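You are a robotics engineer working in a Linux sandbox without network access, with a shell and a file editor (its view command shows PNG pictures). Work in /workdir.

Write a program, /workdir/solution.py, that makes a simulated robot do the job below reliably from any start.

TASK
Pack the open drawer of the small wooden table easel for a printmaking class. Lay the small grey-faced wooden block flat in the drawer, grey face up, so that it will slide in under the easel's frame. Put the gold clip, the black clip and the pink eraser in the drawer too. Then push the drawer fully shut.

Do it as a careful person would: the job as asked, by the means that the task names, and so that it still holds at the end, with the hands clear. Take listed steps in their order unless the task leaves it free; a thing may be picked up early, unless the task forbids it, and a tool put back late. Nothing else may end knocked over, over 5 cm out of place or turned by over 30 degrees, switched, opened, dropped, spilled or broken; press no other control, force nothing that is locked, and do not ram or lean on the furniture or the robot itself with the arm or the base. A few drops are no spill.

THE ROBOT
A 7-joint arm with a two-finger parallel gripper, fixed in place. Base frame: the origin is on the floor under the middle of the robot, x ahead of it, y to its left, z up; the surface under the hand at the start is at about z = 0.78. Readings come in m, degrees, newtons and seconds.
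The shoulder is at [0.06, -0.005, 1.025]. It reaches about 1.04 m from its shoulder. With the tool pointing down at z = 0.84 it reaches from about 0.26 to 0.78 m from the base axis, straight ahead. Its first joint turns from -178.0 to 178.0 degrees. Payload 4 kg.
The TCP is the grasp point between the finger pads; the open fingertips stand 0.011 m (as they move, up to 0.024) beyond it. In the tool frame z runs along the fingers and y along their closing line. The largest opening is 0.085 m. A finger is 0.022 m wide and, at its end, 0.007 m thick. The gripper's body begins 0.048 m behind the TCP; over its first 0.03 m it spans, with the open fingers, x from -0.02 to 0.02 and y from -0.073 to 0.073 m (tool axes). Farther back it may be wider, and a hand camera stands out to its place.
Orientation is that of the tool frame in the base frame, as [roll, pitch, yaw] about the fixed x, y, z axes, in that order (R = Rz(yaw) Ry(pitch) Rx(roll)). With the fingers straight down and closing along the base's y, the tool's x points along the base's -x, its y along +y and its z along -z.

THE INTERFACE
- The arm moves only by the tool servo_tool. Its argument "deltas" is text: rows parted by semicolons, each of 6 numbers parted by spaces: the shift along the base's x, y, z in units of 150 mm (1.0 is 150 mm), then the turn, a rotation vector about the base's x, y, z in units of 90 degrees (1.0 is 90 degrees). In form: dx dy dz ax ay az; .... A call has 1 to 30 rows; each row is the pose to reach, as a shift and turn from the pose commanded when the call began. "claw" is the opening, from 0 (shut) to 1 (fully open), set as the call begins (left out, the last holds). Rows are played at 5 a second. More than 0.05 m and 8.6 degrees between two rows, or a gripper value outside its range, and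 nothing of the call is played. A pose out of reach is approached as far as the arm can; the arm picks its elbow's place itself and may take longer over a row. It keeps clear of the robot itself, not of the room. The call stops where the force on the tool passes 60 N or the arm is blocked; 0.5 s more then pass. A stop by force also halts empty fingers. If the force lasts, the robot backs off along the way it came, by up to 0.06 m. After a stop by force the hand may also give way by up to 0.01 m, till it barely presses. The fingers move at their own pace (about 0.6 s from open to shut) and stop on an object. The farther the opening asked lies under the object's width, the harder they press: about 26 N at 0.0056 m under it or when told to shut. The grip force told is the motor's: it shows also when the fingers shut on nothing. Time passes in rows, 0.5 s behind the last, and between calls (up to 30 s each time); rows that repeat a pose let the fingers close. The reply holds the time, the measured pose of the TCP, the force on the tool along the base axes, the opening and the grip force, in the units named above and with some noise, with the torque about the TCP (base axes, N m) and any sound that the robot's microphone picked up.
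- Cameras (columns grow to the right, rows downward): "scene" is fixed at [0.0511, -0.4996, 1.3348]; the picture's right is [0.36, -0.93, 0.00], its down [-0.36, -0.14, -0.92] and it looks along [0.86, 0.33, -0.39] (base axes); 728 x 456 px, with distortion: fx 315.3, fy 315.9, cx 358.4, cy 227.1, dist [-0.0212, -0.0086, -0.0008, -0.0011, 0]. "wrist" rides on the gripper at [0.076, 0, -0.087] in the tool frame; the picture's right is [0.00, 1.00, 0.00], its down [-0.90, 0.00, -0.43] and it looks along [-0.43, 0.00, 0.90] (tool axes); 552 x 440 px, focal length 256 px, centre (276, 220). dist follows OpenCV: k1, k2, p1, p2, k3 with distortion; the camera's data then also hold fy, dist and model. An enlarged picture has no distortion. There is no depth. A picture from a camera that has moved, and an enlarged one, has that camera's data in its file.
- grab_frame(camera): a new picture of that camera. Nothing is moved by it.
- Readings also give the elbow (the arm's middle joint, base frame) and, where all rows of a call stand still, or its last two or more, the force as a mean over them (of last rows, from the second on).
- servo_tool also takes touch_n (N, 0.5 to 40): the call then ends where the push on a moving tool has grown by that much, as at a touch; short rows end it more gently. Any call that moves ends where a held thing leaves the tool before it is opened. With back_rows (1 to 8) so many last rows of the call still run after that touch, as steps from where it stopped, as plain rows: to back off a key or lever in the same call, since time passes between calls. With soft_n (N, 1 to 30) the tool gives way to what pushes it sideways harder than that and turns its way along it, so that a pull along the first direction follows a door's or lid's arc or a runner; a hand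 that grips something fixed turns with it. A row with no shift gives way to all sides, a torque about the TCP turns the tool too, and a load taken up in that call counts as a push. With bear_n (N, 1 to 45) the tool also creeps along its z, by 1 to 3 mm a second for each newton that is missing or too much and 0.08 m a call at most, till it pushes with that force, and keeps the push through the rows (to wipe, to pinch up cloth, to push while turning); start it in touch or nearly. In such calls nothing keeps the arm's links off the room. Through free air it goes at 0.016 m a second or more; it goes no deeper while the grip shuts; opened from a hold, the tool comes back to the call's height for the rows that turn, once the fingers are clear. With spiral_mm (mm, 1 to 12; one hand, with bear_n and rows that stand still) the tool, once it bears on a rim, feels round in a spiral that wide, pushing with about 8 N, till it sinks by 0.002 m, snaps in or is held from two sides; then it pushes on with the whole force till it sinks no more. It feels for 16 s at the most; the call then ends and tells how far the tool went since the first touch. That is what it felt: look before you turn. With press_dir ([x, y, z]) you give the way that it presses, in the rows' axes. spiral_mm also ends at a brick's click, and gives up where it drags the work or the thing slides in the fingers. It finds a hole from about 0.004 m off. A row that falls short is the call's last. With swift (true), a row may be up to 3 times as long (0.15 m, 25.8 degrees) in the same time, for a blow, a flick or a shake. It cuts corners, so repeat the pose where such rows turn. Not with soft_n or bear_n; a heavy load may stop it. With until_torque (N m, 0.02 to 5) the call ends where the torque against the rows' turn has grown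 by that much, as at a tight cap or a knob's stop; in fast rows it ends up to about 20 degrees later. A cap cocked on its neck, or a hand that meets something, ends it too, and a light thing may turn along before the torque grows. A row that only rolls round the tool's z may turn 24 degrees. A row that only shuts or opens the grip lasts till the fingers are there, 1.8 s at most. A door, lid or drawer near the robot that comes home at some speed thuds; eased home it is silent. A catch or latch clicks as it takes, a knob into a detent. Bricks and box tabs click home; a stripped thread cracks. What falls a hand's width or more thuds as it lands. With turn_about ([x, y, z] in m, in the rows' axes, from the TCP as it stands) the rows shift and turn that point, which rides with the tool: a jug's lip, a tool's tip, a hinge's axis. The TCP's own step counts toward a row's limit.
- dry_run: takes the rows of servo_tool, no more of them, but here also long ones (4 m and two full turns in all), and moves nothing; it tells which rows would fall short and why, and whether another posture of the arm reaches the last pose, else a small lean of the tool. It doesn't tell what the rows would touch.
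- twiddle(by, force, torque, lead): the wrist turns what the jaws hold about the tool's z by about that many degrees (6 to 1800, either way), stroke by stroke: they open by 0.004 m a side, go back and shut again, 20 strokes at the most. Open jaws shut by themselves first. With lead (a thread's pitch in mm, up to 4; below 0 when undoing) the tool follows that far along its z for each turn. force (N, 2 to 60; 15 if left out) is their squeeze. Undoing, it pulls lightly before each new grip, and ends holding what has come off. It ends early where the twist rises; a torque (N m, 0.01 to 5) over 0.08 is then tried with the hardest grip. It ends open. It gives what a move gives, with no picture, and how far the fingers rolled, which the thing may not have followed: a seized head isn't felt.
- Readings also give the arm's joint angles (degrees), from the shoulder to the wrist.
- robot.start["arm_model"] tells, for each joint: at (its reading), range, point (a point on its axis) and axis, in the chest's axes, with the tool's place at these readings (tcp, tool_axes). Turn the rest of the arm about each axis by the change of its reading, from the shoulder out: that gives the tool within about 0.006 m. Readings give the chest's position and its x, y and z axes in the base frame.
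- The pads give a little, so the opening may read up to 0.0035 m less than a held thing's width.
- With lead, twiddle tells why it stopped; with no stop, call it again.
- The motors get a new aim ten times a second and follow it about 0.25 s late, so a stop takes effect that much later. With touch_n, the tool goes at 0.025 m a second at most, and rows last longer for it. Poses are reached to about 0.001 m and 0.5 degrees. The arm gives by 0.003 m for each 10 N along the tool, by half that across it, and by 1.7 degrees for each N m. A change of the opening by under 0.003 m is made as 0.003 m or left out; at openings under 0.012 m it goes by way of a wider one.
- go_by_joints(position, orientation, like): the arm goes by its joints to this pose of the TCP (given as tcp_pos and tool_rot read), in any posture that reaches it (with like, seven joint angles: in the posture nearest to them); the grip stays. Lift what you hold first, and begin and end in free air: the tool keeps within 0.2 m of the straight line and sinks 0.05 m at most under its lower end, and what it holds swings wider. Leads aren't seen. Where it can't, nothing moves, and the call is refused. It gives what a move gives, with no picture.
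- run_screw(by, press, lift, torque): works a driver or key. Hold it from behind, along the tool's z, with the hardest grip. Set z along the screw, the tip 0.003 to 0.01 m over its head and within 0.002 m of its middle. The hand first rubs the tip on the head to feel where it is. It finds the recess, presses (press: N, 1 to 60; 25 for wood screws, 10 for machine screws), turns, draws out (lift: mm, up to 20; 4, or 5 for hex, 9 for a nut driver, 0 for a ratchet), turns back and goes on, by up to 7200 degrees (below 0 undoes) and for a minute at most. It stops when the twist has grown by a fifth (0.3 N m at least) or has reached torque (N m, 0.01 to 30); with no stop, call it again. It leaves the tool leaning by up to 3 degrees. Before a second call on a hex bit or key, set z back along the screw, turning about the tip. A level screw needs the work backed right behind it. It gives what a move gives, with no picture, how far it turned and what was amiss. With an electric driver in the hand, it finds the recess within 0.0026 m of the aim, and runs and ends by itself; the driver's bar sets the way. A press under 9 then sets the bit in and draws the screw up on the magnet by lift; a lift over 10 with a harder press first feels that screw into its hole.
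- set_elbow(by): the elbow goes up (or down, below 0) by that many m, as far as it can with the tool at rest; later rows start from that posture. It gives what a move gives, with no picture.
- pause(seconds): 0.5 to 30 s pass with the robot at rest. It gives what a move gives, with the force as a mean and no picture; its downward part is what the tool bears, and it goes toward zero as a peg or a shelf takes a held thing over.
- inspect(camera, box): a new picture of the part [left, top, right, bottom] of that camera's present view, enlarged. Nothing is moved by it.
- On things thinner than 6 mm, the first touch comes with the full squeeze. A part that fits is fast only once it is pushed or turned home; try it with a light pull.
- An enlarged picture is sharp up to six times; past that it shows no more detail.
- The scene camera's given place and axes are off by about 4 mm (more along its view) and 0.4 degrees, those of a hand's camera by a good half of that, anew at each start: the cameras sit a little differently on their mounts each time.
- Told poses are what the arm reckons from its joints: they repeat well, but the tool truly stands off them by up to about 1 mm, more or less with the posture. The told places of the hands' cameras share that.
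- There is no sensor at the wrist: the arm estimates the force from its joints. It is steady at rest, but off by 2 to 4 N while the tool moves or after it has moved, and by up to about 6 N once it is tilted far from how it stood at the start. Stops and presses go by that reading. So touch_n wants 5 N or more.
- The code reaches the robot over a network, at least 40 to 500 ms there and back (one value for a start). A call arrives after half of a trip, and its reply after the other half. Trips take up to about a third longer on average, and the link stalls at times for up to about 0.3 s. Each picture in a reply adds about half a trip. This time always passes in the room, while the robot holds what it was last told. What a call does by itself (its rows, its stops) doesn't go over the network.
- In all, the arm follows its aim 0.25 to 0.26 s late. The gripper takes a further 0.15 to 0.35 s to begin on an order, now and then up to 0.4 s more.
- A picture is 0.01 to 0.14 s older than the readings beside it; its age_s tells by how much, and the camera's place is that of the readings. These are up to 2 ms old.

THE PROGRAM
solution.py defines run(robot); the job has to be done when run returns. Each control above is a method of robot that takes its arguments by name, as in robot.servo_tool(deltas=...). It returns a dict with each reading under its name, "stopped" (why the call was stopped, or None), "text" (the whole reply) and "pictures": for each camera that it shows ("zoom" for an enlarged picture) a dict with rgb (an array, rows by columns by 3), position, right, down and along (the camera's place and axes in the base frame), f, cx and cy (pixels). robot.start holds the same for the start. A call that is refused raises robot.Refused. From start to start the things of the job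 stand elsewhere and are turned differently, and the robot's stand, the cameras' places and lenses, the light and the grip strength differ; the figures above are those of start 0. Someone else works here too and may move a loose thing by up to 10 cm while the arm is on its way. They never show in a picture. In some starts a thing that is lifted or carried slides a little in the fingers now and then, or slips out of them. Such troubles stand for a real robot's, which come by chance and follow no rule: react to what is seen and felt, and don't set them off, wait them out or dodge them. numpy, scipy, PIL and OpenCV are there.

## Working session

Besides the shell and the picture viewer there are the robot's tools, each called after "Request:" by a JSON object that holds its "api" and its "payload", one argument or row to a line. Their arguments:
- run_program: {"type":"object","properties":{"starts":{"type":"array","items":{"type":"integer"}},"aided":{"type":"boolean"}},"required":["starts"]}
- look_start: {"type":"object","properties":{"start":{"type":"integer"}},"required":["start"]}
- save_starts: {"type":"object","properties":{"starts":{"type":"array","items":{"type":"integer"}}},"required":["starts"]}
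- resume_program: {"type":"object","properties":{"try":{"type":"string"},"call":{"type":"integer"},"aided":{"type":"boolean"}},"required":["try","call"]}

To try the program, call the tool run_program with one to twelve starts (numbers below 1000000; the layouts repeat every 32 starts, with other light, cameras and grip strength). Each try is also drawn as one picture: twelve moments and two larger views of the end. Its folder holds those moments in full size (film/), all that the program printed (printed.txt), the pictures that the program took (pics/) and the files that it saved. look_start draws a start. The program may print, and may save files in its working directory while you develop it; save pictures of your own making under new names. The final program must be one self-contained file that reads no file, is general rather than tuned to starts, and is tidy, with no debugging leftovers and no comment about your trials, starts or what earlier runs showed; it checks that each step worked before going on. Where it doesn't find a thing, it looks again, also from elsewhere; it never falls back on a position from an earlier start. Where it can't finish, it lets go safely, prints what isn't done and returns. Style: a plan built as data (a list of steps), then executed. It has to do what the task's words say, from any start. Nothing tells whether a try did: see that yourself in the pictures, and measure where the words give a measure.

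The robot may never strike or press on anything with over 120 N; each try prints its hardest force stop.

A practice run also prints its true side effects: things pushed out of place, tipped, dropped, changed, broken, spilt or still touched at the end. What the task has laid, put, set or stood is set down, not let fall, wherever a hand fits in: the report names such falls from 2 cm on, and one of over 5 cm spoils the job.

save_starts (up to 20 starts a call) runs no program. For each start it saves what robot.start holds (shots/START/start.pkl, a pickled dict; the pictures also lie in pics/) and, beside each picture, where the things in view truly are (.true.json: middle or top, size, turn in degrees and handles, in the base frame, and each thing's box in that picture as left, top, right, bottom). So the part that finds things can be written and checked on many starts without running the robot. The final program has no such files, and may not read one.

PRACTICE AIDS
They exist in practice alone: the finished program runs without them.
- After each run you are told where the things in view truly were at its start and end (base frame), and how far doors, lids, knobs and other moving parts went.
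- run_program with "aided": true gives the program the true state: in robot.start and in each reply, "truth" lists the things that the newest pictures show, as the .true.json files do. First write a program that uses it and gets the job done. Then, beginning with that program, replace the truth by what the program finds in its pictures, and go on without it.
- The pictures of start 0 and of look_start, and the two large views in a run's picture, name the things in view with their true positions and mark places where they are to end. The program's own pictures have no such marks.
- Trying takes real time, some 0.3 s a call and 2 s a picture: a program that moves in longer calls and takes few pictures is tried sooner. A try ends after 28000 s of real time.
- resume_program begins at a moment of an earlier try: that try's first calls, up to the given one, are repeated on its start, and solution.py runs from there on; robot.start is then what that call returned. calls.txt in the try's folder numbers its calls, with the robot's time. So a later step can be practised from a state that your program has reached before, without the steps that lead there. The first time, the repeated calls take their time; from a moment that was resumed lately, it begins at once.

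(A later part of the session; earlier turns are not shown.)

```bash
cd /workdir && sed -n 900,1403p solution.py
```

```text
            if drawer:
                case, score, _ = view.fit(CASE, drawer.frame @ pose(x=0.1), (0.03, 0, 0, 0, 0, 0),
                                          screens=[(DRAWER, drawer.frame)])
                if score > 0.15:
                    self.drawer, self.case = drawer.frame, case
                    self.withdraw()
                    return
        raise Stuck("the drawer could not be measured")

    def spot(self, view, thing, grid):
        """The thing where it is thought to be or else anywhere over the grid, or None."""
        before = self.known.get(thing)
        seen = before and view.follow(thing, before, self.screens(thing))
        if seen and seen.score > 1.3 * SURE:
            return seen
        return best_of([seen, self.find(view, thing, grid)])

    def spot_near(self, thing, place, radius):
        grid = ground_grid(*(place[:2, None] + [-radius, radius]), TABLE_Z + 0.015, 0.003)
        return self.spot(self.camera.look(), thing, grid)

    def look_at_last_place(self, thing):
        """The thing as seen from over the place on the table where it was last, or None."""
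        place = self.last_place.get(thing)
        if place is None or self.by_drawer(place, 0.05):
            return None
        x, y, _ = place - self.arm.pivots[0]
        bearing = pose(*self.arm.pivots[0][:2], yaw=np.degrees(np.arctan2(y, x)))
        reach = np.clip(np.hypot(x, y) - 0.02, 0.33, 0.6)
        self.arm.swing(bearing @ pose(x=reach, z=TABLE_Z + 0.22) @ pointing(0))
        return self.spot_near(thing, place, 0.2)

    def look_in_drawer(self, things):
        """The best sighting, or None, of each of these things in or just in front of the drawer."""
        if not self.by_drawer(self.arm.aim[:3, 3], 0.05):
            self.arm.swing(self.staging(0.16))
        found = dict.fromkeys(things)
        for tool in DRAWER_VIEWS:
            view = self.view_drawer(tool)
            if self.gap() < LEAST_GAP:
                self.reopen()
                view = self.view_drawer(tool)
            grid = apply(self.drawer, DRAWER_GRID)
            for thing in things:
                if not is_likely(found[thing]):
                    found[thing] = best_of([found[thing], self.spot(view, thing, grid)])
            if all(map(is_likely, found.values())) and not self.drawer_in_doubt:
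                break
        self.withdraw()
        return found

    def look_on_table(self, thing):
        """The best sighting of the thing before the drawer or anywhere on the table, or None."""
        self.arm.set_jaws(0.085)
        self.arm.swing(self.drawer @ pose(x=-0.1, z=0.18) @ pointing(5))
        seen = self.find(self.camera.look(), thing, TABLE_GRID)
        if not seen or seen.score < SURE:
            seen = best_of([seen, self.survey([thing]).get(thing)])
        return seen

    def look_by_lip(self, thing):
        """A patch of the thing's colour by the drawer's lip, where it may have tumbled, or None."""
        self.arm.swing(self.staging(0.16))
        views = [self.view_drawer(tool) for tool in DRAWER_VIEWS]
        self.withdraw()
        grid = apply(self.drawer, LIP_GRID)
        return best_of(view.find_lump(thing, grid, self.others(thing)) for view in views)

    def search(self, thing):
        """Find the thing again: where it was last, in the drawer, then all over the table."""
        self.arm.set_jaws(0.085)
        seen = self.look_at_last_place(thing)
        if not is_likely(seen):
            seen = best_of([seen, self.look_in_drawer([thing])[thing]])
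        if not is_likely(seen):
            seen = best_of([seen, self.look_on_table(thing)])
        if not is_likely(seen) and thing in self.last_place and self.by_drawer(self.last_place[thing], 0.1):
            lump = self.look_by_lip(thing)
            if lump and not (seen and is_near(seen.frame, lump.frame, 0.04, 181)):
                seen = lump
        if not seen:
            raise Stuck(f"the {thing.name} was not found")
        self.known[thing] = seen

    def verify(self, things):
        """See where the things are. One that is seen clearly nowhere lies hidden where it was put."""
        for thing, seen in self.look_in_drawer(things).items():
            if not is_likely(seen):
                seen = self.look_on_table(thing)
            if is_likely(seen):
                self.known[thing] = seen
            else:
                print(f"The {thing.name} is not on the table, and is hard to see in the drawer")

    # ----- picking up

    def grasp_pose(self, thing, grip, lean, roll):
        """The tool's pose for this grip, or None if the hand has no room there."""
        tips = self.known[thing].frame @ grip.frame
        across = tips[:3, 1]
        tips[:3, :3] = pose(roll=np.degrees(np.arcsin(across[2])),
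                            yaw=np.degrees(np.arctan2(-across[0], across[1])))[:3, :3]
        tool = tips @ pointing(lean, roll) @ pose(z=-tip_reach(grip.width))
        hand = apply(tool, np.vstack([hand_body(opening).points for opening in (grip.opening, grip.width)]))
        supports = self.supports(thing) + [(CASE, self.case)]
        rise = max((ground_under(hand + [x, y, 0], supports) + 0.002 - hand[:, 2]).max()
                   for x, y in product((-0.002, 0.002), repeat=2))
        rise = max(rise, 0.0)
        if rise > 0.008 or min(clearance(hand + [0, 0, rise + z], [(KEEP_OUT, self.case)])
                               for z in (0, 0.03, 0.06, 0.1)) < 0.003:
            return None
        return shifted(tool, z=rise)

    def postures_over(self, tool):
        """The arm's postures at this pose and over it, or None if one of them is out of reach."""
        postures = [self.arm.posture(frame) for frame in (tool, self.hover(tool, 0.1))]
        return postures if all(joints is not None for joints in postures) else None

    def choose_grasp(self, thing):
        """The grip and the tool's pose in the thing's frame that are best within reach, or None."""
        tilts = product((LEAN, LEAN - 10, LEAN + 8), (0, 7, -7, 14, -14, 20, -20))
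        options = [(grip.cost + 2 * self.failed_grips.count(grip) + (abs(lean - LEAN) + abs(roll)) / 5,
                    grip, lean, roll) for (lean, roll), grip in product(tilts, thing.grips)
                   if grip.shape is self.known[thing].shape]
        best, best_cost = None, np.inf
        for cost, grip, lean, roll in sorted(options, key=lambda option: option[0]):
            tool = self.grasp_pose(thing, grip, lean, roll) if cost < best_cost else None
            postures = tool is not None and self.postures_over(tool)
            if postures:
                cost += abs(postures[0][6]) / 180
                if cost < best_cost:
                    best, best_cost = (grip, inverse(self.known[thing].frame) @ tool), cost
        return best

    def confirm(self, thing, expected):
        """Look again from close by. Returns the thing's pose if it still lies as expected."""
        shape, self.last_place[thing] = self.known[thing].shape, expected[:3, 3]
        seen = self.spot_near(thing, expected[:3, 3], 0.14)
        for turn in range(0, 360, shape.period):
            if seen and seen.shape is shape and is_near(seen.frame @ pose(yaw=turn), expected, 0.012, 10):
                self.known[thing] = seen
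                return seen.frame @ pose(yaw=turn)
        if is_likely(seen):
            self.known[thing] = seen
        else:
            self.disproved[thing].append(self.known.pop(thing).frame)
        raise Mishap(f"the {thing.name} is not where it was")

    def pick(self, thing, grip, local):
        arm, frame = self.arm, self.known[thing].frame
        arm.set_jaws(grip.opening)
        self.approach(self.hover(frame @ local, 0.1))
        self.failed_grips.append(grip)
        frame = self.confirm(thing, frame)
        if not arm.glide(shifted(frame @ local, z=0.045)):
            raise Mishap(f"the hand did not get over the {thing.name}")
        frame = self.confirm(thing, frame)
        del self.known[thing]
        arm.glide(shifted(frame @ local, z=0.04), frame @ local, step=0.005, touch=TOUCH_N)
        if not is_near(arm.tool, frame @ local, 0.004, 3):
            raise Mishap(f"the fingers met something on the way down to the {thing.name}")
        arm.set_jaws(0.0)
        if not -0.006 < arm.opening - grip.width < 0.005:
            arm.set_jaws(grip.opening)
            raise Mishap(f"the fingers did not get a proper hold of the {thing.name}")
        self.failed_grips.pop()
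        # The jaws centre and square up what they shut on.
        held = inverse(arm.tool) @ frame @ grip.frame
        square, _ = Rotation.align_vectors([[0, np.sign(held[1, 1]), 0]], [held[:3, 1]])
        held[:3, :3] = square.as_matrix() @ held[:3, :3]
        held[1, 3] = 0.0
        self.hold = Hold(thing, grip, held @ inverse(grip.frame))
        self.hold.first_seen = self.see_hold(self.hold.frame, (0.004, 0.001, 0.004, 0, 2, 0))

    def choose_nudge(self, thing):
        """The tool's pose and way for a push on the thing, best toward the free table, or None."""
        seen, obstacles = self.known[thing], self.screens(thing) + [(KEEP_OUT, self.case)]
        points = apply(seen.frame, seen.shape.points)
        height = max(TABLE_Z + 0.008, points[:, 2].max() - 0.012)
        points = points[points[:, 2] > height - 0.009]
        middle = points.mean(0)
        x, y, _ = self.staging(0)[:3, 3] - middle
        turns = sorted(range(-165, 181, 15), key=abs)
        for turn, gap, yaw in product(turns, (0.016, 0.024), (0, 45, -45, 90, -90)):
            way = pose(yaw=np.degrees(np.arctan2(y, x)) + turn)[:3, 0]
            behind = middle - (((middle - points) @ way).max() + gap) * way
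            tool = pose(*behind[:2], height, yaw=yaw) @ pointing(LEAN) @ pose(z=-tip_reach(0))
            hand, way = apply(tool, hand_body(0).points), (gap + 0.025) * way
            if (clearance(hand, [(seen.shape, seen.frame)]) > 0.002
                    and clearance(np.vstack(np.linspace(hand, hand + way, 8)), obstacles) > 0.002
                    and clearance(points + 0.6 * way, obstacles) > -0.001 and self.postures_over(tool)):
                return tool, way
        return None

    def nudge(self, thing):
        """Push a thing that the fingers cannot get round into a better place, or over."""
        arm, seen, push = self.arm, self.known[thing], self.choose_nudge(thing)
        self.last_place[thing] = seen.frame[:3, 3]
        if push is None:
            self.disproved[thing].append(self.known.pop(thing).frame)
            raise Mishap(f"the {thing.name} cannot be reached")
        tool, way = push
        self.approach(self.hover(tool, 0.1))
        if seen.shape is not LUMP:
            self.confirm(thing, seen.frame)
        del self.known[thing]
        arm.set_jaws(0.0)
        if arm.glide(shifted(tool, z=0.04), tool, step=0.005, touch=TOUCH_N):
            arm.glide(shifted(tool, *way), step=0.004, touch=TOUCH_N)
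        self.withdraw()

    # ----- carrying and laying down

    def check_hold(self):
        hold = self.hold
        self.last_place[hold.thing] = (self.arm.tool @ hold.frame)[:3, 3]
        if self.arm.opening < hold.grip.width - 0.008:
            self.hold = None
            raise Mishap(f"the {hold.thing.name} slipped out of the fingers")

    def move_load(self, *goals, **options):
        arrived = self.arm.glide(*goals, **options)
        if not arrived:
            self.arm.play([self.arm.aim] * 4)
        self.check_hold()
        return arrived

    def see_hold(self, frame, spans):
        """The held thing as seen near this pose in the tool frame."""
        view, shape = self.camera.look(), self.hold.grip.shape
        seen, score, _ = view.fit(shape, view.tool @ frame, spans, 0.001, self.screens(None)[:2],
                                  about=inverse(frame) @ self.hold.tips)
        return Sighting(shape, inverse(view.tool) @ seen, score)

    def has_slid(self):
        """Whether the held thing's edges have left their places in the hand camera's picture."""
        first = self.hold.first_seen
        return self.see_hold(first.frame, (0.001, 0, 0.001, 0, 0, 0)).score < 0.6 * first.score

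    def way_in(self, tool):
        """Poses that lead the load through the notch in the drawer's front to over this pose."""
        tool = self.local(tool)
        load = self.hold.points(tool)
        tops = [self.extent(thing)[1][2] for thing in self.known if self.is_inside(thing)]
        height = max([LIP_H + 0.002] + tops) + 0.008
        over = shifted(tool, z=max(height - load[:, 2].min(), 0))
        centred = shifted(over, y=np.clip(tool[1, 3], -0.01, 0.01) - tool[1, 3])
        # Over the lip the load is carried higher than it may be under the easel.
        high = shifted(centred, x=min(self.gap() - 0.03 - load[:, 0].max(), 0),
                       z=max(CARRY_H - self.hold.points(over)[:, 2].min(), 0))
        gate = shifted(high, x=-0.025 - self.hold.points(high)[:, 0].max())
        return [self.drawer @ frame for frame in (gate, high, centred, over)]

    def lift(self):
        """Bring the held thing to carrying height; from the drawer it leaves through the notch."""
        x, y, _ = self.hold.points(self.local(self.arm.aim)).T
        if ((x > 0) & (np.abs(y) < INNER_HALF)).any():
            self.drawer_in_doubt = True
            if not self.move_load(*self.way_in(self.arm.aim)[::-1], step=0.005, touch=2 * TOUCH_N):
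                raise Mishap("the way out of the drawer was blocked")
        rise = TABLE_Z + CARRY_H - self.hold.points(self.arm.aim)[:, 2].min()
        self.move_load(self.hover(self.arm.aim, rise), step=0.01)

    def route(self):
        """Places (x, y) by which the load gets to the front of the drawer, clear of the other things."""
        x, y, _ = self.local(self.arm.aim)[:3, 3]
        first = np.array([min(x, -0.19), y])
        others = np.array([self.local(frame)[:2, 3] for _, frame in self.others(None)] + [[1, 0]])

        def cost(places):
            path = np.vstack([np.linspace(start, end, 10) for start, end in zip(places, places[1:])])
            length = np.linalg.norm(np.diff(places, axis=0), axis=1).sum()
            crowding = np.maximum(0.1 - np.linalg.norm(path[:, None] - others, axis=2).min(1), 0)
            return length + 4 * crowding.max() + 6 * crowding[-1]

        routes = []
        for side, bend in product((0, 0.06, -0.06, 0.12, -0.12), (0, 0.05, -0.05, 0.1, -0.1)):
            last = np.array([-0.19, side])
            middle = (first + last) / 2 + [bend, 0]
            if bend == 0 or (middle[0] < -0.18 and self.drawer[0, 3] + middle[0] > 0.38):
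                routes.append([first, middle, last, np.array([-0.1, 0])])
        best = min(routes, key=lambda places: cost(places[:3]) + np.linalg.norm(places[3] - places[2]))
        return [apply(self.drawer, [*place, 0])[:2] for place in best[:3]]

    def carry(self):
        """Bring the held thing low over the table to the front of the drawer, and turn it there."""
        arm = self.arm
        self.lift()
        start, stages = arm.aim, []
        for x, y in self.route():
            stages.append(pose(yaw=arm.azimuth(pose(x, y)) - arm.azimuth(start)) @ start)
            stages[-1][:2, 3] = x, y
        if not self.move_load(*stages, step=0.03):
            arm.settle_elbow()
            self.move_load(stages[-1], step=0.03)
        goal = self.drawer @ pose(z=CARRY_H) @ self.hold.upright()
        goal[:2, 3] = stages[-1][:2, 3]
        # Turn the way round that keeps the last joint within its range.
        unwind = arm.side * 40 - arm.joints[6]
        turn = unwind + wrap(heading(goal) - heading(arm.aim) - unwind)
        halfway = pose(yaw=turn / 2) @ arm.aim
        halfway[:3, 3] = goal[:3, 3]
        for stage in (halfway, goal):
            if not self.move_load(stage):
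                arm.settle_elbow()
                if not self.move_load(stage):
                    raise Mishap("the hand did not get to the front of the drawer")
        arm.settle_elbow()
        self.check_hold()

    def choose_spot(self):
        """The tool's pose, in the drawer's frame, that lays the thing down with room all round."""
        hold = self.hold
        upright = hold.upright()
        load = hold.points(upright)
        points = np.vstack([load, apply(upright, hand_body(hold.release_opening).points)])
        spots = ground_grid((0.02, 0.095), (-0.09, 0.09), FLOOR_H, 0.002).reshape(-1, 3)
        spots = spots[spots[:, 0] + load[:, 0].max() < INNER_BACK - 0.004]
        spots = spots[spots[:, 0] + load[:, 0].min() > FRONT_THICK]
        spot = self.roomiest(spots, points, self.screens(None))
        if spot is None and WOOD_BLOCK in self.known:
            spots[:, 2] = self.extent(WOOD_BLOCK)[1][2]
            over = apply(inverse(self.local(self.known[WOOD_BLOCK].frame)), spots + load.mean(0))
            on_block = (np.abs(over[:, :2]) < [0.035, 0.022]).all(1)
            spot = self.roomiest(spots[on_block], points, self.screens(WOOD_BLOCK))
        if spot is None:
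            raise Stuck(f"there is no room in the drawer for the {hold.thing.name}")
        return shifted(upright, *spot)

    def roomiest(self, spots, points, obstacles):
        """The spot that best joins room for these points with nearness to the grip's own spot."""
        obstacles = obstacles + [(KEEP_OUT, self.case)]
        detours = 0.1 * np.linalg.norm(spots[:, :2] - self.hold.grip.spot, axis=1)
        best, best_merit = None, -np.inf
        for batch in np.array_split(np.argsort(detours), len(spots) // 100 + 1):
            if len(batch) == 0 or 0.006 - detours[batch[0]] < best_merit:
                break
            placed = apply(self.drawer, spots[batch, None] + points)
            room = np.min([clearance(placed + [0, 0, z], obstacles) for z in (0, 0.02)], axis=0)
            merit = np.where(room > 0.001, np.minimum(room, 0.006) - detours[batch], -np.inf)
            if merit.max() > best_merit:
                best, best_merit = spots[batch[merit.argmax()]], merit.max()
        return best

    def lay(self):
        """Bring the thing in through the notch in the drawer's front and set it down."""
        hold = self.hold
        if slope(hold.upright() @ hold.frame) > 5:
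            raise Mishap(f"the {hold.thing.name} hangs askew in the fingers")
        spot = self.drawer @ self.choose_spot()
        gate, *way = self.way_in(spot)
        if not self.move_load(gate):
            raise Mishap("the hand did not get to the drawer")
        if self.has_slid():
            raise Mishap(f"the {hold.thing.name} has slid in the fingers")
        self.drawer_in_doubt = True
        if not self.move_load(*way, step=0.005, touch=TOUCH_N):
            raise Mishap("the way into the drawer was blocked")
        self.set_down(spot)
        laid, shape = spot @ hold.frame, hold.grip.shape
        laid = shape.rest_on(self.supports(None), *laid[:2, 3], heading(laid), 0.85)
        self.known[hold.thing] = Sighting(shape, laid, 0.0)

    def set_down(self, tool):
        """Lower the thing till it bears on what is under it, and let go."""
        self.move_load(shifted(tool, z=-0.001), step=0.003, touch=TOUCH_N)
        self.arm.set_jaws(self.hold.release_opening)
        self.hold = None
        self.arm.glide(shifted(self.arm.aim, z=0.03), step=0.01)

    def put_back(self):
        """Set the held thing down on a free part of the table, to take it up anew."""
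        hold = self.hold
        self.lift()
        level = pose(yaw=heading(self.arm.aim) - 180) @ hold.upright()
        places = [shifted(level, *apply(self.drawer, [x, y, 0]))
                  for x, y in product((-0.17, -0.22), (0, 0.08, -0.08, 0.16))]
        place = max(places, key=lambda tool: min(0.05, clearance(hold.points(tool), self.screens(None))))
        self.move_load(shifted(place, z=CARRY_H))
        self.set_down(place)

    def let_go(self):
        """Get the hand empty and clear."""
        for _ in range(2):
            try:
                if self.hold:
                    self.put_back()
            except Mishap as mishap:
                print(f"{mishap}".capitalize())
        if self.hold:
            self.set_down(shifted(self.arm.aim, z=TABLE_Z - self.hold.points(self.arm.aim)[:, 2].min()))
        self.withdraw()

    def pack(self, thing):
        """Get the thing into the drawer, from wherever it is or gets to."""
        for _ in range(TRIES):
            try:
                if thing not in self.known:
                    self.search(thing)
                if self.drawer_in_doubt:
                    self.look_in_drawer([])
                grasp = None if self.lies_well(thing) else self.choose_grasp(thing)
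                if grasp:
                    self.pick(thing, *grasp)
                    self.carry()
                    self.lay()
                    self.verify([thing])
                if self.is_inside(thing):
                    return
                if not grasp:
                    self.nudge(thing)
            except Mishap as mishap:
                print(f"{mishap}; trying again".capitalize())
                self.let_go()
        raise Stuck(f"the {thing.name} would not go into the drawer")

    def check_contents(self):
        self.verify(THINGS)
        for thing in THINGS:
            if not self.is_inside(thing):
                self.pack(thing)

    # ----- moving the drawer

    def fingertips_at(self, x, y, z, lean=PUSH_LEAN):
        """The tool's pose that has the lowest edge of the shut fingertips here in the drawer's frame."""
        return self.drawer @ pose(x, y, z) @ pointing(lean) @ pose(x=-0.011, z=-tip_reach(0))

    def reopen(self):
        """Hook the shut fingertips behind the lip and draw the drawer out again."""
        arm, ahead = self.arm, self.drawer[:3, 0]
        pull = (self.gap() - LEAST_GAP - 0.013) * ahead
        obstacles = self.others(None) + [(CASE, self.case), (KEEP_OUT, self.case)]

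        def room(tool):
            hand = apply(tool, hand_body(0).points)
            return min(clearance(hand, obstacles), clearance(hand + pull, obstacles), 0.004)

        hook = max((self.fingertips_at(FRONT_THICK + 0.007, y, LIP_H - 0.005, lean)
                    for lean in (PUSH_LEAN, 50) for y in (0, 0.03, -0.03, 0.055, -0.055)), key=room)
        over = shifted(hook, z=0.009)
        self.withdraw()
        arm.set_jaws(0.0)
        arm.glide(shifted(over, *(-0.06 * ahead + [0, 0, 0.03])), step=0.03)
        if arm.glide(over, step=0.005, touch=TOUCH_N):
            arm.glide(hook, step=0.003, touch=TOUCH_N)
            arm.glide(shifted(arm.aim, *pull), step=0.004, touch=3 * TOUCH_N)
        arm.glide(shifted(arm.aim, z=0.009), shifted(arm.aim, *(-0.06 * ahead + [0, 0, 0.07])))
        arm.set_jaws(0.085)

    def push(self, force):
        """Push on the middle of the lip with the shut fingers till the drawer is felt to be home."""
        arm = self.arm
        start, home = (self.fingertips_at(x - 0.0156, 0, 0.005) for x in (-0.015, self.gap()))
        arm.set_jaws(0.0)
        if not (arm.glide(start @ pose(z=-0.05)) and arm.glide(start, step=0.005, touch=TOUCH_N)):
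            raise Mishap("the fingers did not get to the drawer's front")
        ahead = self.drawer[:3, 0]
        if arm.glide(shifted(home, *(-0.012 * ahead)), step=0.004, touch=force):
            arm.glide(shifted(home, *(0.007 * ahead)), step=0.0007, touch=force / 2)
        short = (home - arm.tool)[:3, 3] @ ahead
        arm.glide(shifted(arm.aim, *(-0.03 * ahead)))
        arm.glide(shifted(arm.aim, *(-0.06 * ahead + [0, 0, 0.08])))
        self.drawer = self.drawer @ pose(x=self.gap() - short)

    def shut(self):
        self.arm.swing(self.staging(0.12))
        for force in (14.0, 26.0, 40.0):
            self.push(force)
            self.arm.set_jaws(0.085)
            self.arm.glide(self.case @ pose(x=-0.07, z=0.12) @ pointing(15), step=0.04)
            view = self.camera.look()
            self.drawer, score, _ = view.fit(DRAWER_FRONT, self.drawer, (0.02, 0.004, 0, 0, 0, 0))
            self.case, _, _ = view.fit(CASE, self.case, (0.008, 0.004, 0, 0, 0, 0),
                                       screens=[(DRAWER, self.drawer)])
            if score > 0.2 and self.gap() < 0.002:
                self.withdraw()
                return
        raise Stuck("the drawer would not shut")


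PLAN = [
    ("get the arm and the camera ready", Job.get_ready, ()),
    ("find the things", Job.find_things, ()),
    ("measure the drawer", Job.measure_drawer, ()),
    ("lay the block flat in the drawer", Job.pack, (WOOD_BLOCK,)),
    ("put the gold clip in the drawer", Job.pack, (GOLD_CLIP,)),
    ("put the black clip in the drawer", Job.pack, (BLACK_CLIP,)),
    ("put the eraser in the drawer", Job.pack, (PINK_ERASER,)),
    ("check that everything is in the drawer", Job.check_contents, ()),
    ("push the drawer shut", Job.shut, ()),
]


def run(robot):
    job = Job(robot)
    for number, (title, step, arguments) in enumerate(PLAN):
        try:
            step(job, *arguments)
        except (Mishap, Stuck, robot.Refused) as trouble:
            job.let_go()
            print(f"Stopped: {trouble}. Not done: " + "; ".join(entry[0] for entry in PLAN[number:]))
            return
        print(f"Done: {title}")
```

Request:
{"api": "run_program", "payload": {
  "starts": [20,21,22,23,24,25,26,27,28,29,30,31],
  "aided": false
}}

```text
start 20: the program ran to its end; ended at 331 s after 149 calls; force stops 0; side effects: none; picture: runs/021_start20/film.png
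truly, at the start (base frame, m): lino block middle [0.435, 0.023, 0.789], turned -98.0 degrees; table easel drawer compartment top [0.805, -0.015, 0.791], turned -90.0 degrees; drawing board clip middle [0.547, 0.701, 0.785], turned 176.0 degrees; drawing board clip middle [0.302, 0.42, 0.785], turned 21.0 degrees; eraser middle [0.327, -0.082, 0.786], turned 24.0 degrees; table easel drawer middle [0.809, -0.015, 0.802], slid to 0.11 (shut 0.0, open 0.12); canvas panel middle [0.899, -0.003, 1.041], turned -90.0 degrees; round brush middle [0.782, 0.211, 0.861], turned 145.0 degrees; round brush middle [0.8, 0.195, 0.855], turned -179.0 degrees; round brush middle [0.793, 0.202, 0.852], turned -169.0 degrees; round brush middle [0.783, 0.231, 0.859], turned 168.0 degrees; round brush middle [0.793, 0.239, 0.855], turned 160.0 degrees; round brush middle [0.823, 0.207, 0.854], turned 162.0 degrees; sketchbook middle [0.709, -0.288, 0.818], turned -101.0 degrees; round brush middle [0.807, 0.24, 0.851], turned 169.0 degrees; round brush middle [0.828, 0.221, 0.858], turned 133.0 degrees
truly, at the end (base frame, m): lino block middle [0.919, -0.014, 0.8], turned 180.0 degrees; table easel drawer compartment top [0.916, -0.015, 0.791], turned -90.0 degrees; drawing board clip middle [0.906, 0.058, 0.796], turned 90.0 degrees; drawing board clip middle [0.878, -0.088, 0.796], turned -90.0 degrees; eraser middle [0.851, -0.015, 0.797], turned -90.0 degrees; table easel drawer middle [0.919, -0.015, 0.802], slid to 0.0 (shut 0.0, open 0.12); round brush middle [0.782, 0.211, 0.861], turned 145.0 degrees; round brush middle [0.8, 0.196, 0.855], turned -179.0 degrees; round brush middle [0.793, 0.202, 0.852], turned -169.0 degrees; board clip jaw middle [0.872, -0.088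, 0.801], turned to -0.0 degrees (shut 0.0, open 28.0); table easel middle [0.915, -0.015, 0.99], turned -90.0 degrees; round brush middle [0.783, 0.231, 0.859], turned 167.0 degrees; canvas panel middle [0.9, -0.003, 1.041], turned -90.0 degrees; sketchbook middle [0.709, -0.288, 0.818], turned -101.0 degrees; round brush middle [0.823, 0.207, 0.854], turned 162.0 degrees; art book middle [0.704, -0.286, 0.803], turned -103.0 degrees
truly, parts that move: table easel drawer slides from 0 (shut) to 120 (open) mm: 110 at the start, -0 to 110 on the way, 0 at the end; board clip jaw turns from 0 (shut) to 28 (open) degrees: -0 at the start, -0 to -0 on the way, -0 at the end; desk first upper drawer slides from 0 (shut) to 336 (open) mm: 0 at the start, 0 to 0 on the way, 0 at the end; board clip jaw turns from 0 (shut) to 28 (open) degrees: -0 at the start, -0 to -0 on the way, -0 at the end; desk first lower drawer slides from 0 (shut) to 336 (open) mm: 0 at the start, 0 to 0 on the way, 0 at the end; board clip jaw turns from 0 (shut) to 28 (open) degrees: -0 at the start, -0 to -0 on the way, -0 at the end; desk second upper drawer slides from 0 (shut) to 336 (open) mm: 0 at the start, 0 to 0 on the way, 0 at the end; desk second lower drawer slides from 0 (shut) to 336 (open) mm: 0 at the start, 0 to 0 on the way, 0 at the end
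Done: get the arm and the camera ready
Done: find the things
Done: measure the drawer
Done: lay the block flat in the drawer
Done: put the gold clip in the drawer
The black clip slipped out of the fingers; trying again
Done: put the black clip in the drawer
Done: put the eraser in the drawer
Done: check that everything is in the drawer
Done: push the drawer shut

start 21: the program ran to its end; ended at 477 s after 226 calls; force stops 0; side effects: none; picture: runs/021_start21/film.png
truly, at the start (base frame, m): lino block middle [0.456, 0.114, 0.789], turned -144.0 degrees; table easel drawer compartment top [0.805, -0.015, 0.791], turned -90.0 degrees; drawing board clip middle [0.366, 0.496, 0.785], turned -128.0 degrees; drawing board clip middle [0.615, 0.344, 0.785], turned -153.0 degrees; eraser middle [0.481, -0.242, 0.786], turned 125.0 degrees; table easel drawer middle [0.809, -0.015, 0.802], slid to 0.11 (shut 0.0, open 0.12); sketchbook middle [0.709, -0.288, 0.818], turned -101.0 degrees; art book middle [0.704, -0.286, 0.803], turned -103.0 degrees; desk second upper drawer middle [0.435, -0.318, 0.717], slid to 0.0 (shut 0.0, open 0.336); sketchbook middle [0.707, -0.286, 0.786], turned -101.0 degrees
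truly, at the end (base frame, m): lino block middle [0.909, -0.075, 0.8], turned 179.0 degrees; table easel drawer compartment top [0.916, -0.015, 0.791], turned -90.0 degrees; drawing board clip middle [0.88, 0.056, 0.796], turned -90.0 degrees; drawing board clip middle [0.881, -0.088, 0.815], turned -93.0 degrees; eraser middle [0.858, -0.015, 0.807], turned -92.0 degrees; table easel drawer middle [0.92, -0.015, 0.802], slid to 0.0 (shut 0.0, open 0.12); board clip jaw middle [0.875, -0.087, 0.82], turned to -0.0 degrees (shut 0.0, open 28.0); round brush middle [0.782, 0.211, 0.861], turned 145.0 degrees; board clip jaw middle [0.874, 0.056, 0.801], turned to -0.0 degrees (shut 0.0, open 28.0); table easel middle [0.916, -0.015, 0.99], turned -90.0 degrees; round brush middle [0.783, 0.231, 0.859], turned 167.0 degrees; canvas panel middle [0.9, -0.003, 1.041], turned -90.0 degrees; sketchbook middle [0.709, -0.288, 0.818], turned -101.0 degrees; art book middle [0.704, -0.286, 0.803], turned -103.0 degrees; sketchbook middle [0.707, -0.286, 0.786], turned -101.0 degrees; brush cup middle [0.805, 0.22, 0.826], turned 180.0 degrees
truly, parts that move: table easel drawer slides from 0 (shut) to 120 (open) mm: 110 at the start, 0 to 110.4 on the way, 0 at the end; desk second upper drawer slides from 0 (shut) to 336 (open) mm: 0 at the start, 0 to 0 on the way, 0 at the end; board clip jaw turns from 0 (shut) to 28 (open) degrees: -0 at the start, -0 to -0 on the way, -0 at the end; board clip jaw turns from 0 (shut) to 28 (open) degrees: -0 at the start, -0 to -0 on the way, -0 at the end; desk first upper drawer slides from 0 (shut) to 336 (open) mm: 0 at the start, 0 to 0 on the way, 0 at the end; desk first lower drawer slides from 0 (shut) to 336 (open) mm: 0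 at the start, 0 to 0 on the way, 0 at the end; board clip jaw turns from 0 (shut) to 28 (open) degrees: -0 at the start, -0 to -0 on the way, -0 at the end; desk second lower drawer slides from 0 (shut) to 336 (open) mm: 0 at the start, 0 to 0 on the way, 0 at the end
Done: get the arm and the camera ready
Done: find the things
Done: measure the drawer
The block slipped out of the fingers; trying again
The block slipped out of the fingers; trying again
Done: lay the block flat in the drawer
Done: put the gold clip in the drawer
The black clip is not on the table, and is hard to see in the drawer
Done: put the black clip in the drawer
Done: put the eraser in the drawer
The block is not on the table, and is hard to see in the drawer
The black clip is not on the table, and is hard to see in the drawer
Done: check that everything is in the drawer
Done: push the drawer shut

start 22: the program ran to its end; ended at 262 s after 119 calls; force stops 0; side effects: none; picture: runs/021_start22/film.png
truly, at the start (base frame, m): lino block middle [0.535, 0.162, 0.789], turned 174.0 degrees; table easel drawer compartment top [0.805, 0.035, 0.791], turned -90.0 degrees; drawing board clip middle [0.456, 0.47, 0.785], turned 38.0 degrees; drawing board clip middle [0.402, 0.251, 0.785], turned -90.0 degrees; eraser middle [0.538, -0.014, 0.786], turned 48.0 degrees; table easel drawer middle [0.809, 0.035, 0.802], slid to 0.11 (shut 0.0, open 0.12); board clip jaw middle [0.396, 0.251, 0.791], turned to -0.0 degrees (shut 0.0, open 28.0); board clip jaw middle [0.46, 0.465, 0.791], turned to -0.0 degrees (shut 0.0, open 28.0)
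truly, at the end (base frame, m): lino block middle [0.923, 0.034, 0.8], turned 180.0 degrees; table easel drawer compartment top [0.916, 0.035, 0.791], turned -90.0 degrees; drawing board clip middle [0.908, 0.107, 0.796], turned 90.0 degrees; drawing board clip middle [0.88, -0.037, 0.796], turned -90.0 degrees; eraser middle [0.855, 0.035, 0.797], turned 90.0 degrees; table easel drawer middle [0.92, 0.035, 0.802], slid to 0.0 (shut 0.0, open 0.12); board clip jaw middle [0.874, -0.037, 0.801], turned to -0.0 degrees (shut 0.0, open 28.0); table easel middle [0.916, 0.035, 0.99], turned -90.0 degrees; round brush middle [0.783, 0.281, 0.859], turned 168.0 degrees; canvas panel middle [0.9, 0.047, 1.041], turned -90.0 degrees; sketchbook middle [0.709, -0.238, 0.818], turned -101.0 degrees; art book middle [0.704, -0.236, 0.803], turned -103.0 degrees; brush cup middle [0.805, 0.27, 0.826], turned 180.0 degrees; sketchbook middle [0.707, -0.236, 0.786], turned -101.0 degrees; board clip jaw middle [0.914, 0.107, 0.801], turned to -0.0 degrees (shut 0.0, open 28.0); desk second upper drawer middle [0.435, -0.268, 0.717], slid to 0.0 (shut 0.0, open 0.336)
truly, parts that move: table easel drawer slides from 0 (shut) to 120 (open) mm: 110 at the start, 0 to 110 on the way, 0 at the end; board clip jaw turns from 0 (shut) to 28 (open) degrees: -0 at the start, -0 to -0 on the way, -0 at the end; board clip jaw turns from 0 (shut) to 28 (open) degrees: -0 at the start, -0 to -0 on the way, -0 at the end; board clip jaw turns from 0 (shut) to 28 (open) degrees: -0 at the start, -0 to -0 on the way, -0 at the end; desk first upper drawer slides from 0 (shut) to 336 (open) mm: 0 at the start, 0 to 0 on the way, 0 at the end; desk first lower drawer slides from 0 (shut) to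 336 (open) mm: 0 at the start, 0 to 0 on the way, 0 at the end; desk second upper drawer slides from 0 (shut) to 336 (open) mm: 0 at the start, 0 to 0 on the way, 0 at the end; board clip jaw turns from 0 (shut) to 28 (open) degrees: -0 at the start, -0 to -0 on the way, -0 at the end
Done: get the arm and the camera ready
Done: find the things
Done: measure the drawer
Done: lay the block flat in the drawer
Done: put the gold clip in the drawer
Done: put the black clip in the drawer
Done: put the eraser in the drawer
Done: check that everything is in the drawer
Done: push the drawer shut

start 23: the program ran to its end; ended at 363 s after 160 calls; force stops 0; side effects: none; picture: runs/021_start23/film.png
truly, at the start (base frame, m): lino block middle [0.447, -0.038, 0.789], turned 173.0 degrees; table easel drawer compartment top [0.805, -0.015, 0.791], turned -90.0 degrees; drawing board clip middle [0.591, 0.551, 0.785], turned 61.0 degrees; drawing board clip middle [0.492, 0.485, 0.785], turned -76.0 degrees; eraser middle [0.456, -0.166, 0.786], turned -176.0 degrees; table easel drawer middle [0.809, -0.015, 0.802], slid to 0.11 (shut 0.0, open 0.12); round brush middle [0.782, 0.211, 0.861], turned 145.0 degrees; round brush middle [0.783, 0.231, 0.859], turned 168.0 degrees; round brush middle [0.793, 0.202, 0.852], turned -169.0 degrees; round brush middle [0.793, 0.239, 0.855], turned 160.0 degrees; round brush middle [0.8, 0.195, 0.855], turned -179.0 degrees; round brush middle [0.807, 0.24, 0.851], turned 169.0 degrees; desk first upper drawer middle [0.436, 0.39, 0.717], slid to 0.0 (shut 0.0, open 0.336); round brush middle [0.823, 0.207, 0.854], turned 162.0 degrees; round brush middle [0.822, 0.238, 0.861], turned 153.0 degrees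; board clip jaw middle [0.486, 0.484, 0.791], turned to -0.0 degrees (shut 0.0, open 28.0)
truly, at the end (base frame, m): lino block middle [0.922, -0.015, 0.8], turned -1.0 degrees; table easel drawer compartment top [0.915, -0.015, 0.791], turned -90.0 degrees; drawing board clip middle [0.905, 0.057, 0.796], turned 90.0 degrees; drawing board clip middle [0.88, -0.087, 0.796], turned -90.0 degrees; eraser middle [0.855, -0.015, 0.797], turned -90.0 degrees; table easel drawer middle [0.919, -0.015, 0.802], slid to 0.0 (shut 0.0, open 0.12); board clip jaw middle [0.873, -0.087, 0.801], turned to -0.0 degrees (shut 0.0, open 28.0); table easel middle [0.914, -0.015, 0.99], turned -90.0 degrees; round brush middle [0.783, 0.231, 0.859], turned 168.0 degrees; canvas panel middle [0.899, -0.003, 1.041], turned -90.0 degrees; sketchbook middle [0.709, -0.288, 0.818], turned -101.0 degrees; art book middle [0.704, -0.286, 0.803], turned -103.0 degrees; brush cup middle [0.805, 0.22, 0.826], turned 180.0 degrees; sketchbook middle [0.707, -0.286, 0.786], turned -101.0 degrees; board clip jaw middle [0.911, 0.057, 0.801], turned to -0.0 degrees (shut 0.0, open 28.0); round brush middle [0.807, 0.24, 0.851], turned 168.0 degrees
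truly, parts that move: table easel drawer slides from 0 (shut) to 120 (open) mm: 110 at the start, -0 to 110 on the way, 0 at the end; desk first upper drawer slides from 0 (shut) to 336 (open) mm: 0 at the start, 0 to 0 on the way, 0 at the end; board clip jaw turns from 0 (shut) to 28 (open) degrees: -0 at the start, -0 to -0 on the way, -0 at the end; board clip jaw turns from 0 (shut) to 28 (open) degrees: -0 at the start, -0 to -0 on the way, -0 at the end; board clip jaw turns from 0 (shut) to 28 (open) degrees: -0 at the start, -0 to -0 on the way, -0 at the end; desk first lower drawer slides from 0 (shut) to 336 (open) mm: 0 at the start, 0 to 0 on the way, 0 at the end; desk second upper drawer slides from 0 (shut) to 336 (open) mm: 0 at the start, 0 to 0 on the way, 0 at the end; desk second lower drawer slides from 0 (shut) to 336 (open) mm: 0 at the start, 0 to 0 on the way, 0 at the end
Done: get the arm and the camera ready
Done: find the things
Done: measure the drawer
The block slipped out of the fingers; trying again
Done: lay the block flat in the drawer
The gold clip slipped out of the fingers; trying again
Done: put the gold clip in the drawer
Done: put the black clip in the drawer
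Done: put the eraser in the drawer
Done: check that everything is in the drawer
Done: push the drawer shut

start 24: the program ran to its end; ended at 308 s after 130 calls; force stops 0; side effects: none; picture: runs/021_start24/film.png
truly, at the start (base frame, m): lino block middle [0.335, 0.003, 0.789], turned -114.0 degrees; table easel drawer compartment top [0.805, -0.015, 0.791], turned -90.0 degrees; drawing board clip middle [0.471, 0.596, 0.785], turned 123.0 degrees; drawing board clip middle [0.572, 0.291, 0.785], turned 19.0 degrees; eraser middle [0.348, -0.322, 0.786], turned 84.0 degrees; table easel drawer middle [0.809, -0.015, 0.802], slid to 0.11 (shut 0.0, open 0.12); board clip jaw middle [0.574, 0.285, 0.791], turned to -0.0 degrees (shut 0.0, open 28.0); round brush middle [0.782, 0.211, 0.861], turned 145.0 degrees; round brush middle [0.793, 0.202, 0.852], turned -169.0 degrees; round brush middle [0.8, 0.196, 0.855], turned -179.0 degrees; round brush middle [0.783, 0.231, 0.859], turned 168.0 degrees; canvas panel middle [0.899, -0.003, 1.041], turned -90.0 degrees
truly, at the end (base frame, m): lino block middle [0.924, -0.015, 0.8], turned 0.0 degrees; table easel drawer compartment top [0.915, -0.015, 0.791], turned -90.0 degrees; drawing board clip middle [0.908, 0.057, 0.796], turned 91.0 degrees; drawing board clip middle [0.907, -0.087, 0.796], turned 89.0 degrees; eraser middle [0.862, -0.015, 0.797], turned -90.0 degrees; table easel drawer middle [0.919, -0.015, 0.802], slid to 0.0 (shut 0.0, open 0.12); round brush middle [0.8, 0.196, 0.855], turned -179.0 degrees; round brush middle [0.793, 0.202, 0.852], turned -169.0 degrees; table easel middle [0.914, -0.015, 0.99], turned -90.0 degrees; round brush middle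 [0.783, 0.231, 0.859], turned 168.0 degrees; canvas panel middle [0.899, -0.003, 1.041], turned -90.0 degrees; sketchbook middle [0.709, -0.288, 0.818], turned -101.0 degrees; round brush middle [0.822, 0.207, 0.854], turned 162.0 degrees; art book middle [0.704, -0.286, 0.803], turned -103.0 degrees; round brush middle [0.793, 0.239, 0.855], turned 159.0 degrees; brush cup middle [0.805, 0.22, 0.826], turned 180.0 degrees
truly, parts that move: table easel drawer slides from 0 (shut) to 120 (open) mm: 110 at the start, -0 to 110 on the way, 0 at the end; board clip jaw turns from 0 (shut) to 28 (open) degrees: -0 at the start, -0 to -0 on the way, -0 at the end; desk first upper drawer slides from 0 (shut) to 336 (open) mm: 0 at the start, 0 to 0 on the way, 0 at the end; desk first lower drawer slides from 0 (shut) to 336 (open) mm: 0 at the start, 0 to 0 on the way, 0 at the end; board clip jaw turns from 0 (shut) to 28 (open) degrees: -0 at the start, -0 to -0 on the way, -0 at the end; board clip jaw turns from 0 (shut) to 28 (open) degrees: -0 at the start, -0 to -0 on the way, -0 at the end; desk second upper drawer slides from 0 (shut) to 336 (open) mm: 0 at the start, 0 to 0 on the way, 0 at the end; desk second lower drawer slides from 0 (shut) to 336 (open) mm: 0 at the start, 0 to 0 on the way, 0 at the end
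Done: get the arm and the camera ready
Done: find the things
Done: measure the drawer
Done: lay the block flat in the drawer
Done: put the gold clip in the drawer
Done: put the black clip in the drawer
Done: put the eraser in the drawer
Done: check that everything is in the drawer
Done: push the drawer shut

start 25: the program ran to its end; ended at 287 s after 123 calls; force stops 0; side effects: none; picture: runs/021_start25/film.png
truly, at the start (base frame, m): lino block middle [0.304, -0.002, 0.789], turned -14.0 degrees; table easel drawer compartment top [0.805, -0.015, 0.791], turned -90.0 degrees; drawing board clip middle [0.325, 0.498, 0.785], turned 61.0 degrees; drawing board clip middle [0.465, 0.246, 0.785], turned -84.0 degrees; eraser middle [0.363, -0.201, 0.786], turned -148.0 degrees; table easel drawer middle [0.809, -0.015, 0.802], slid to 0.11 (shut 0.0, open 0.12); board clip jaw middle [0.459, 0.246, 0.791], turned to -0.0 degrees (shut 0.0, open 28.0); board clip jaw middle [0.331, 0.495, 0.791], turned to -0.0 degrees (shut 0.0, open 28.0)
truly, at the end (base frame, m): lino block middle [0.92, -0.015, 0.8], turned -180.0 degrees; table easel drawer compartment top [0.915, -0.015, 0.791], turned -90.0 degrees; drawing board clip middle [0.906, 0.057, 0.796], turned 91.0 degrees; eraser middle [0.854, -0.016, 0.797], turned 90.0 degrees; table easel drawer middle [0.919, -0.015, 0.802], slid to 0.0 (shut 0.0, open 0.12); round brush middle [0.782, 0.211, 0.861], turned 145.0 degrees; board clip jaw middle [0.873, -0.087, 0.801], turned to -0.0 degrees (shut 0.0, open 28.0); table easel middle [0.915, -0.015, 0.99], turned -90.0 degrees; round brush middle [0.783, 0.231, 0.859], turned 168.0 degrees; canvas panel middle [0.899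, -0.003, 1.041], turned -90.0 degrees; sketchbook middle [0.709, -0.288, 0.818], turned -101.0 degrees; art book middle [0.704, -0.286, 0.803], turned -103.0 degrees; round brush middle [0.793, 0.239, 0.855], turned 159.0 degrees; brush cup middle [0.805, 0.22, 0.826], turned 180.0 degrees; sketchbook middle [0.707, -0.286, 0.786], turned -101.0 degrees; board clip jaw middle [0.913, 0.057, 0.801], turned to -0.0 degrees (shut 0.0, open 28.0)
truly, parts that move: table easel drawer slides from 0 (shut) to 120 (open) mm: 110 at the start, -0 to 110 on the way, 0 at the end; board clip jaw turns from 0 (shut) to 28 (open) degrees: -0 at the start, -0 to -0 on the way, -0 at the end; board clip jaw turns from 0 (shut) to 28 (open) degrees: -0 at the start, -0 to -0 on the way, -0 at the end; board clip jaw turns from 0 (shut) to 28 (open) degrees: -0 at the start, -0 to -0 on the way, -0 at the end; desk first upper drawer slides from 0 (shut) to 336 (open) mm: 0 at the start, 0 to 0 on the way, 0 at the end; desk first lower drawer slides from 0 (shut) to 336 (open) mm: 0 at the start, 0 to 0 on the way, 0 at the end; desk second upper drawer slides from 0 (shut) to 336 (open) mm: 0 at the start, 0 to 0 on the way, 0 at the end; desk second lower drawer slides from 0 (shut) to 336 (open) mm: 0 at the start, 0 to 0 on the way, 0 at the end
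Done: get the arm and the camera ready
Done: find the things
Done: measure the drawer
Done: lay the block flat in the drawer
Done: put the gold clip in the drawer
Done: put the black clip in the drawer
Done: put the eraser in the drawer
Done: check that everything is in the drawer
Done: push the drawer shut

start 26: the program ran to its end; ended at 280 s after 128 calls; force stops 0; side effects: none; picture: runs/021_start26/film.png
truly, at the start (base frame, m): lino block middle [0.422, 0.016, 0.789], turned -92.0 degrees; table easel drawer compartment top [0.805, -0.015, 0.791], turned -90.0 degrees; drawing board clip middle [0.334, 0.521, 0.785], turned 70.0 degrees; drawing board clip middle [0.416, 0.171, 0.785], turned 25.0 degrees; eraser middle [0.578, -0.069, 0.786], turned -33.0 degrees; table easel drawer middle [0.809, -0.015, 0.802], slid to 0.11 (shut 0.0, open 0.12); desk second upper drawer middle [0.435, -0.318, 0.717], slid to 0.0 (shut 0.0, open 0.336); sketchbook middle [0.709, -0.288, 0.818], turned -101.0 degrees
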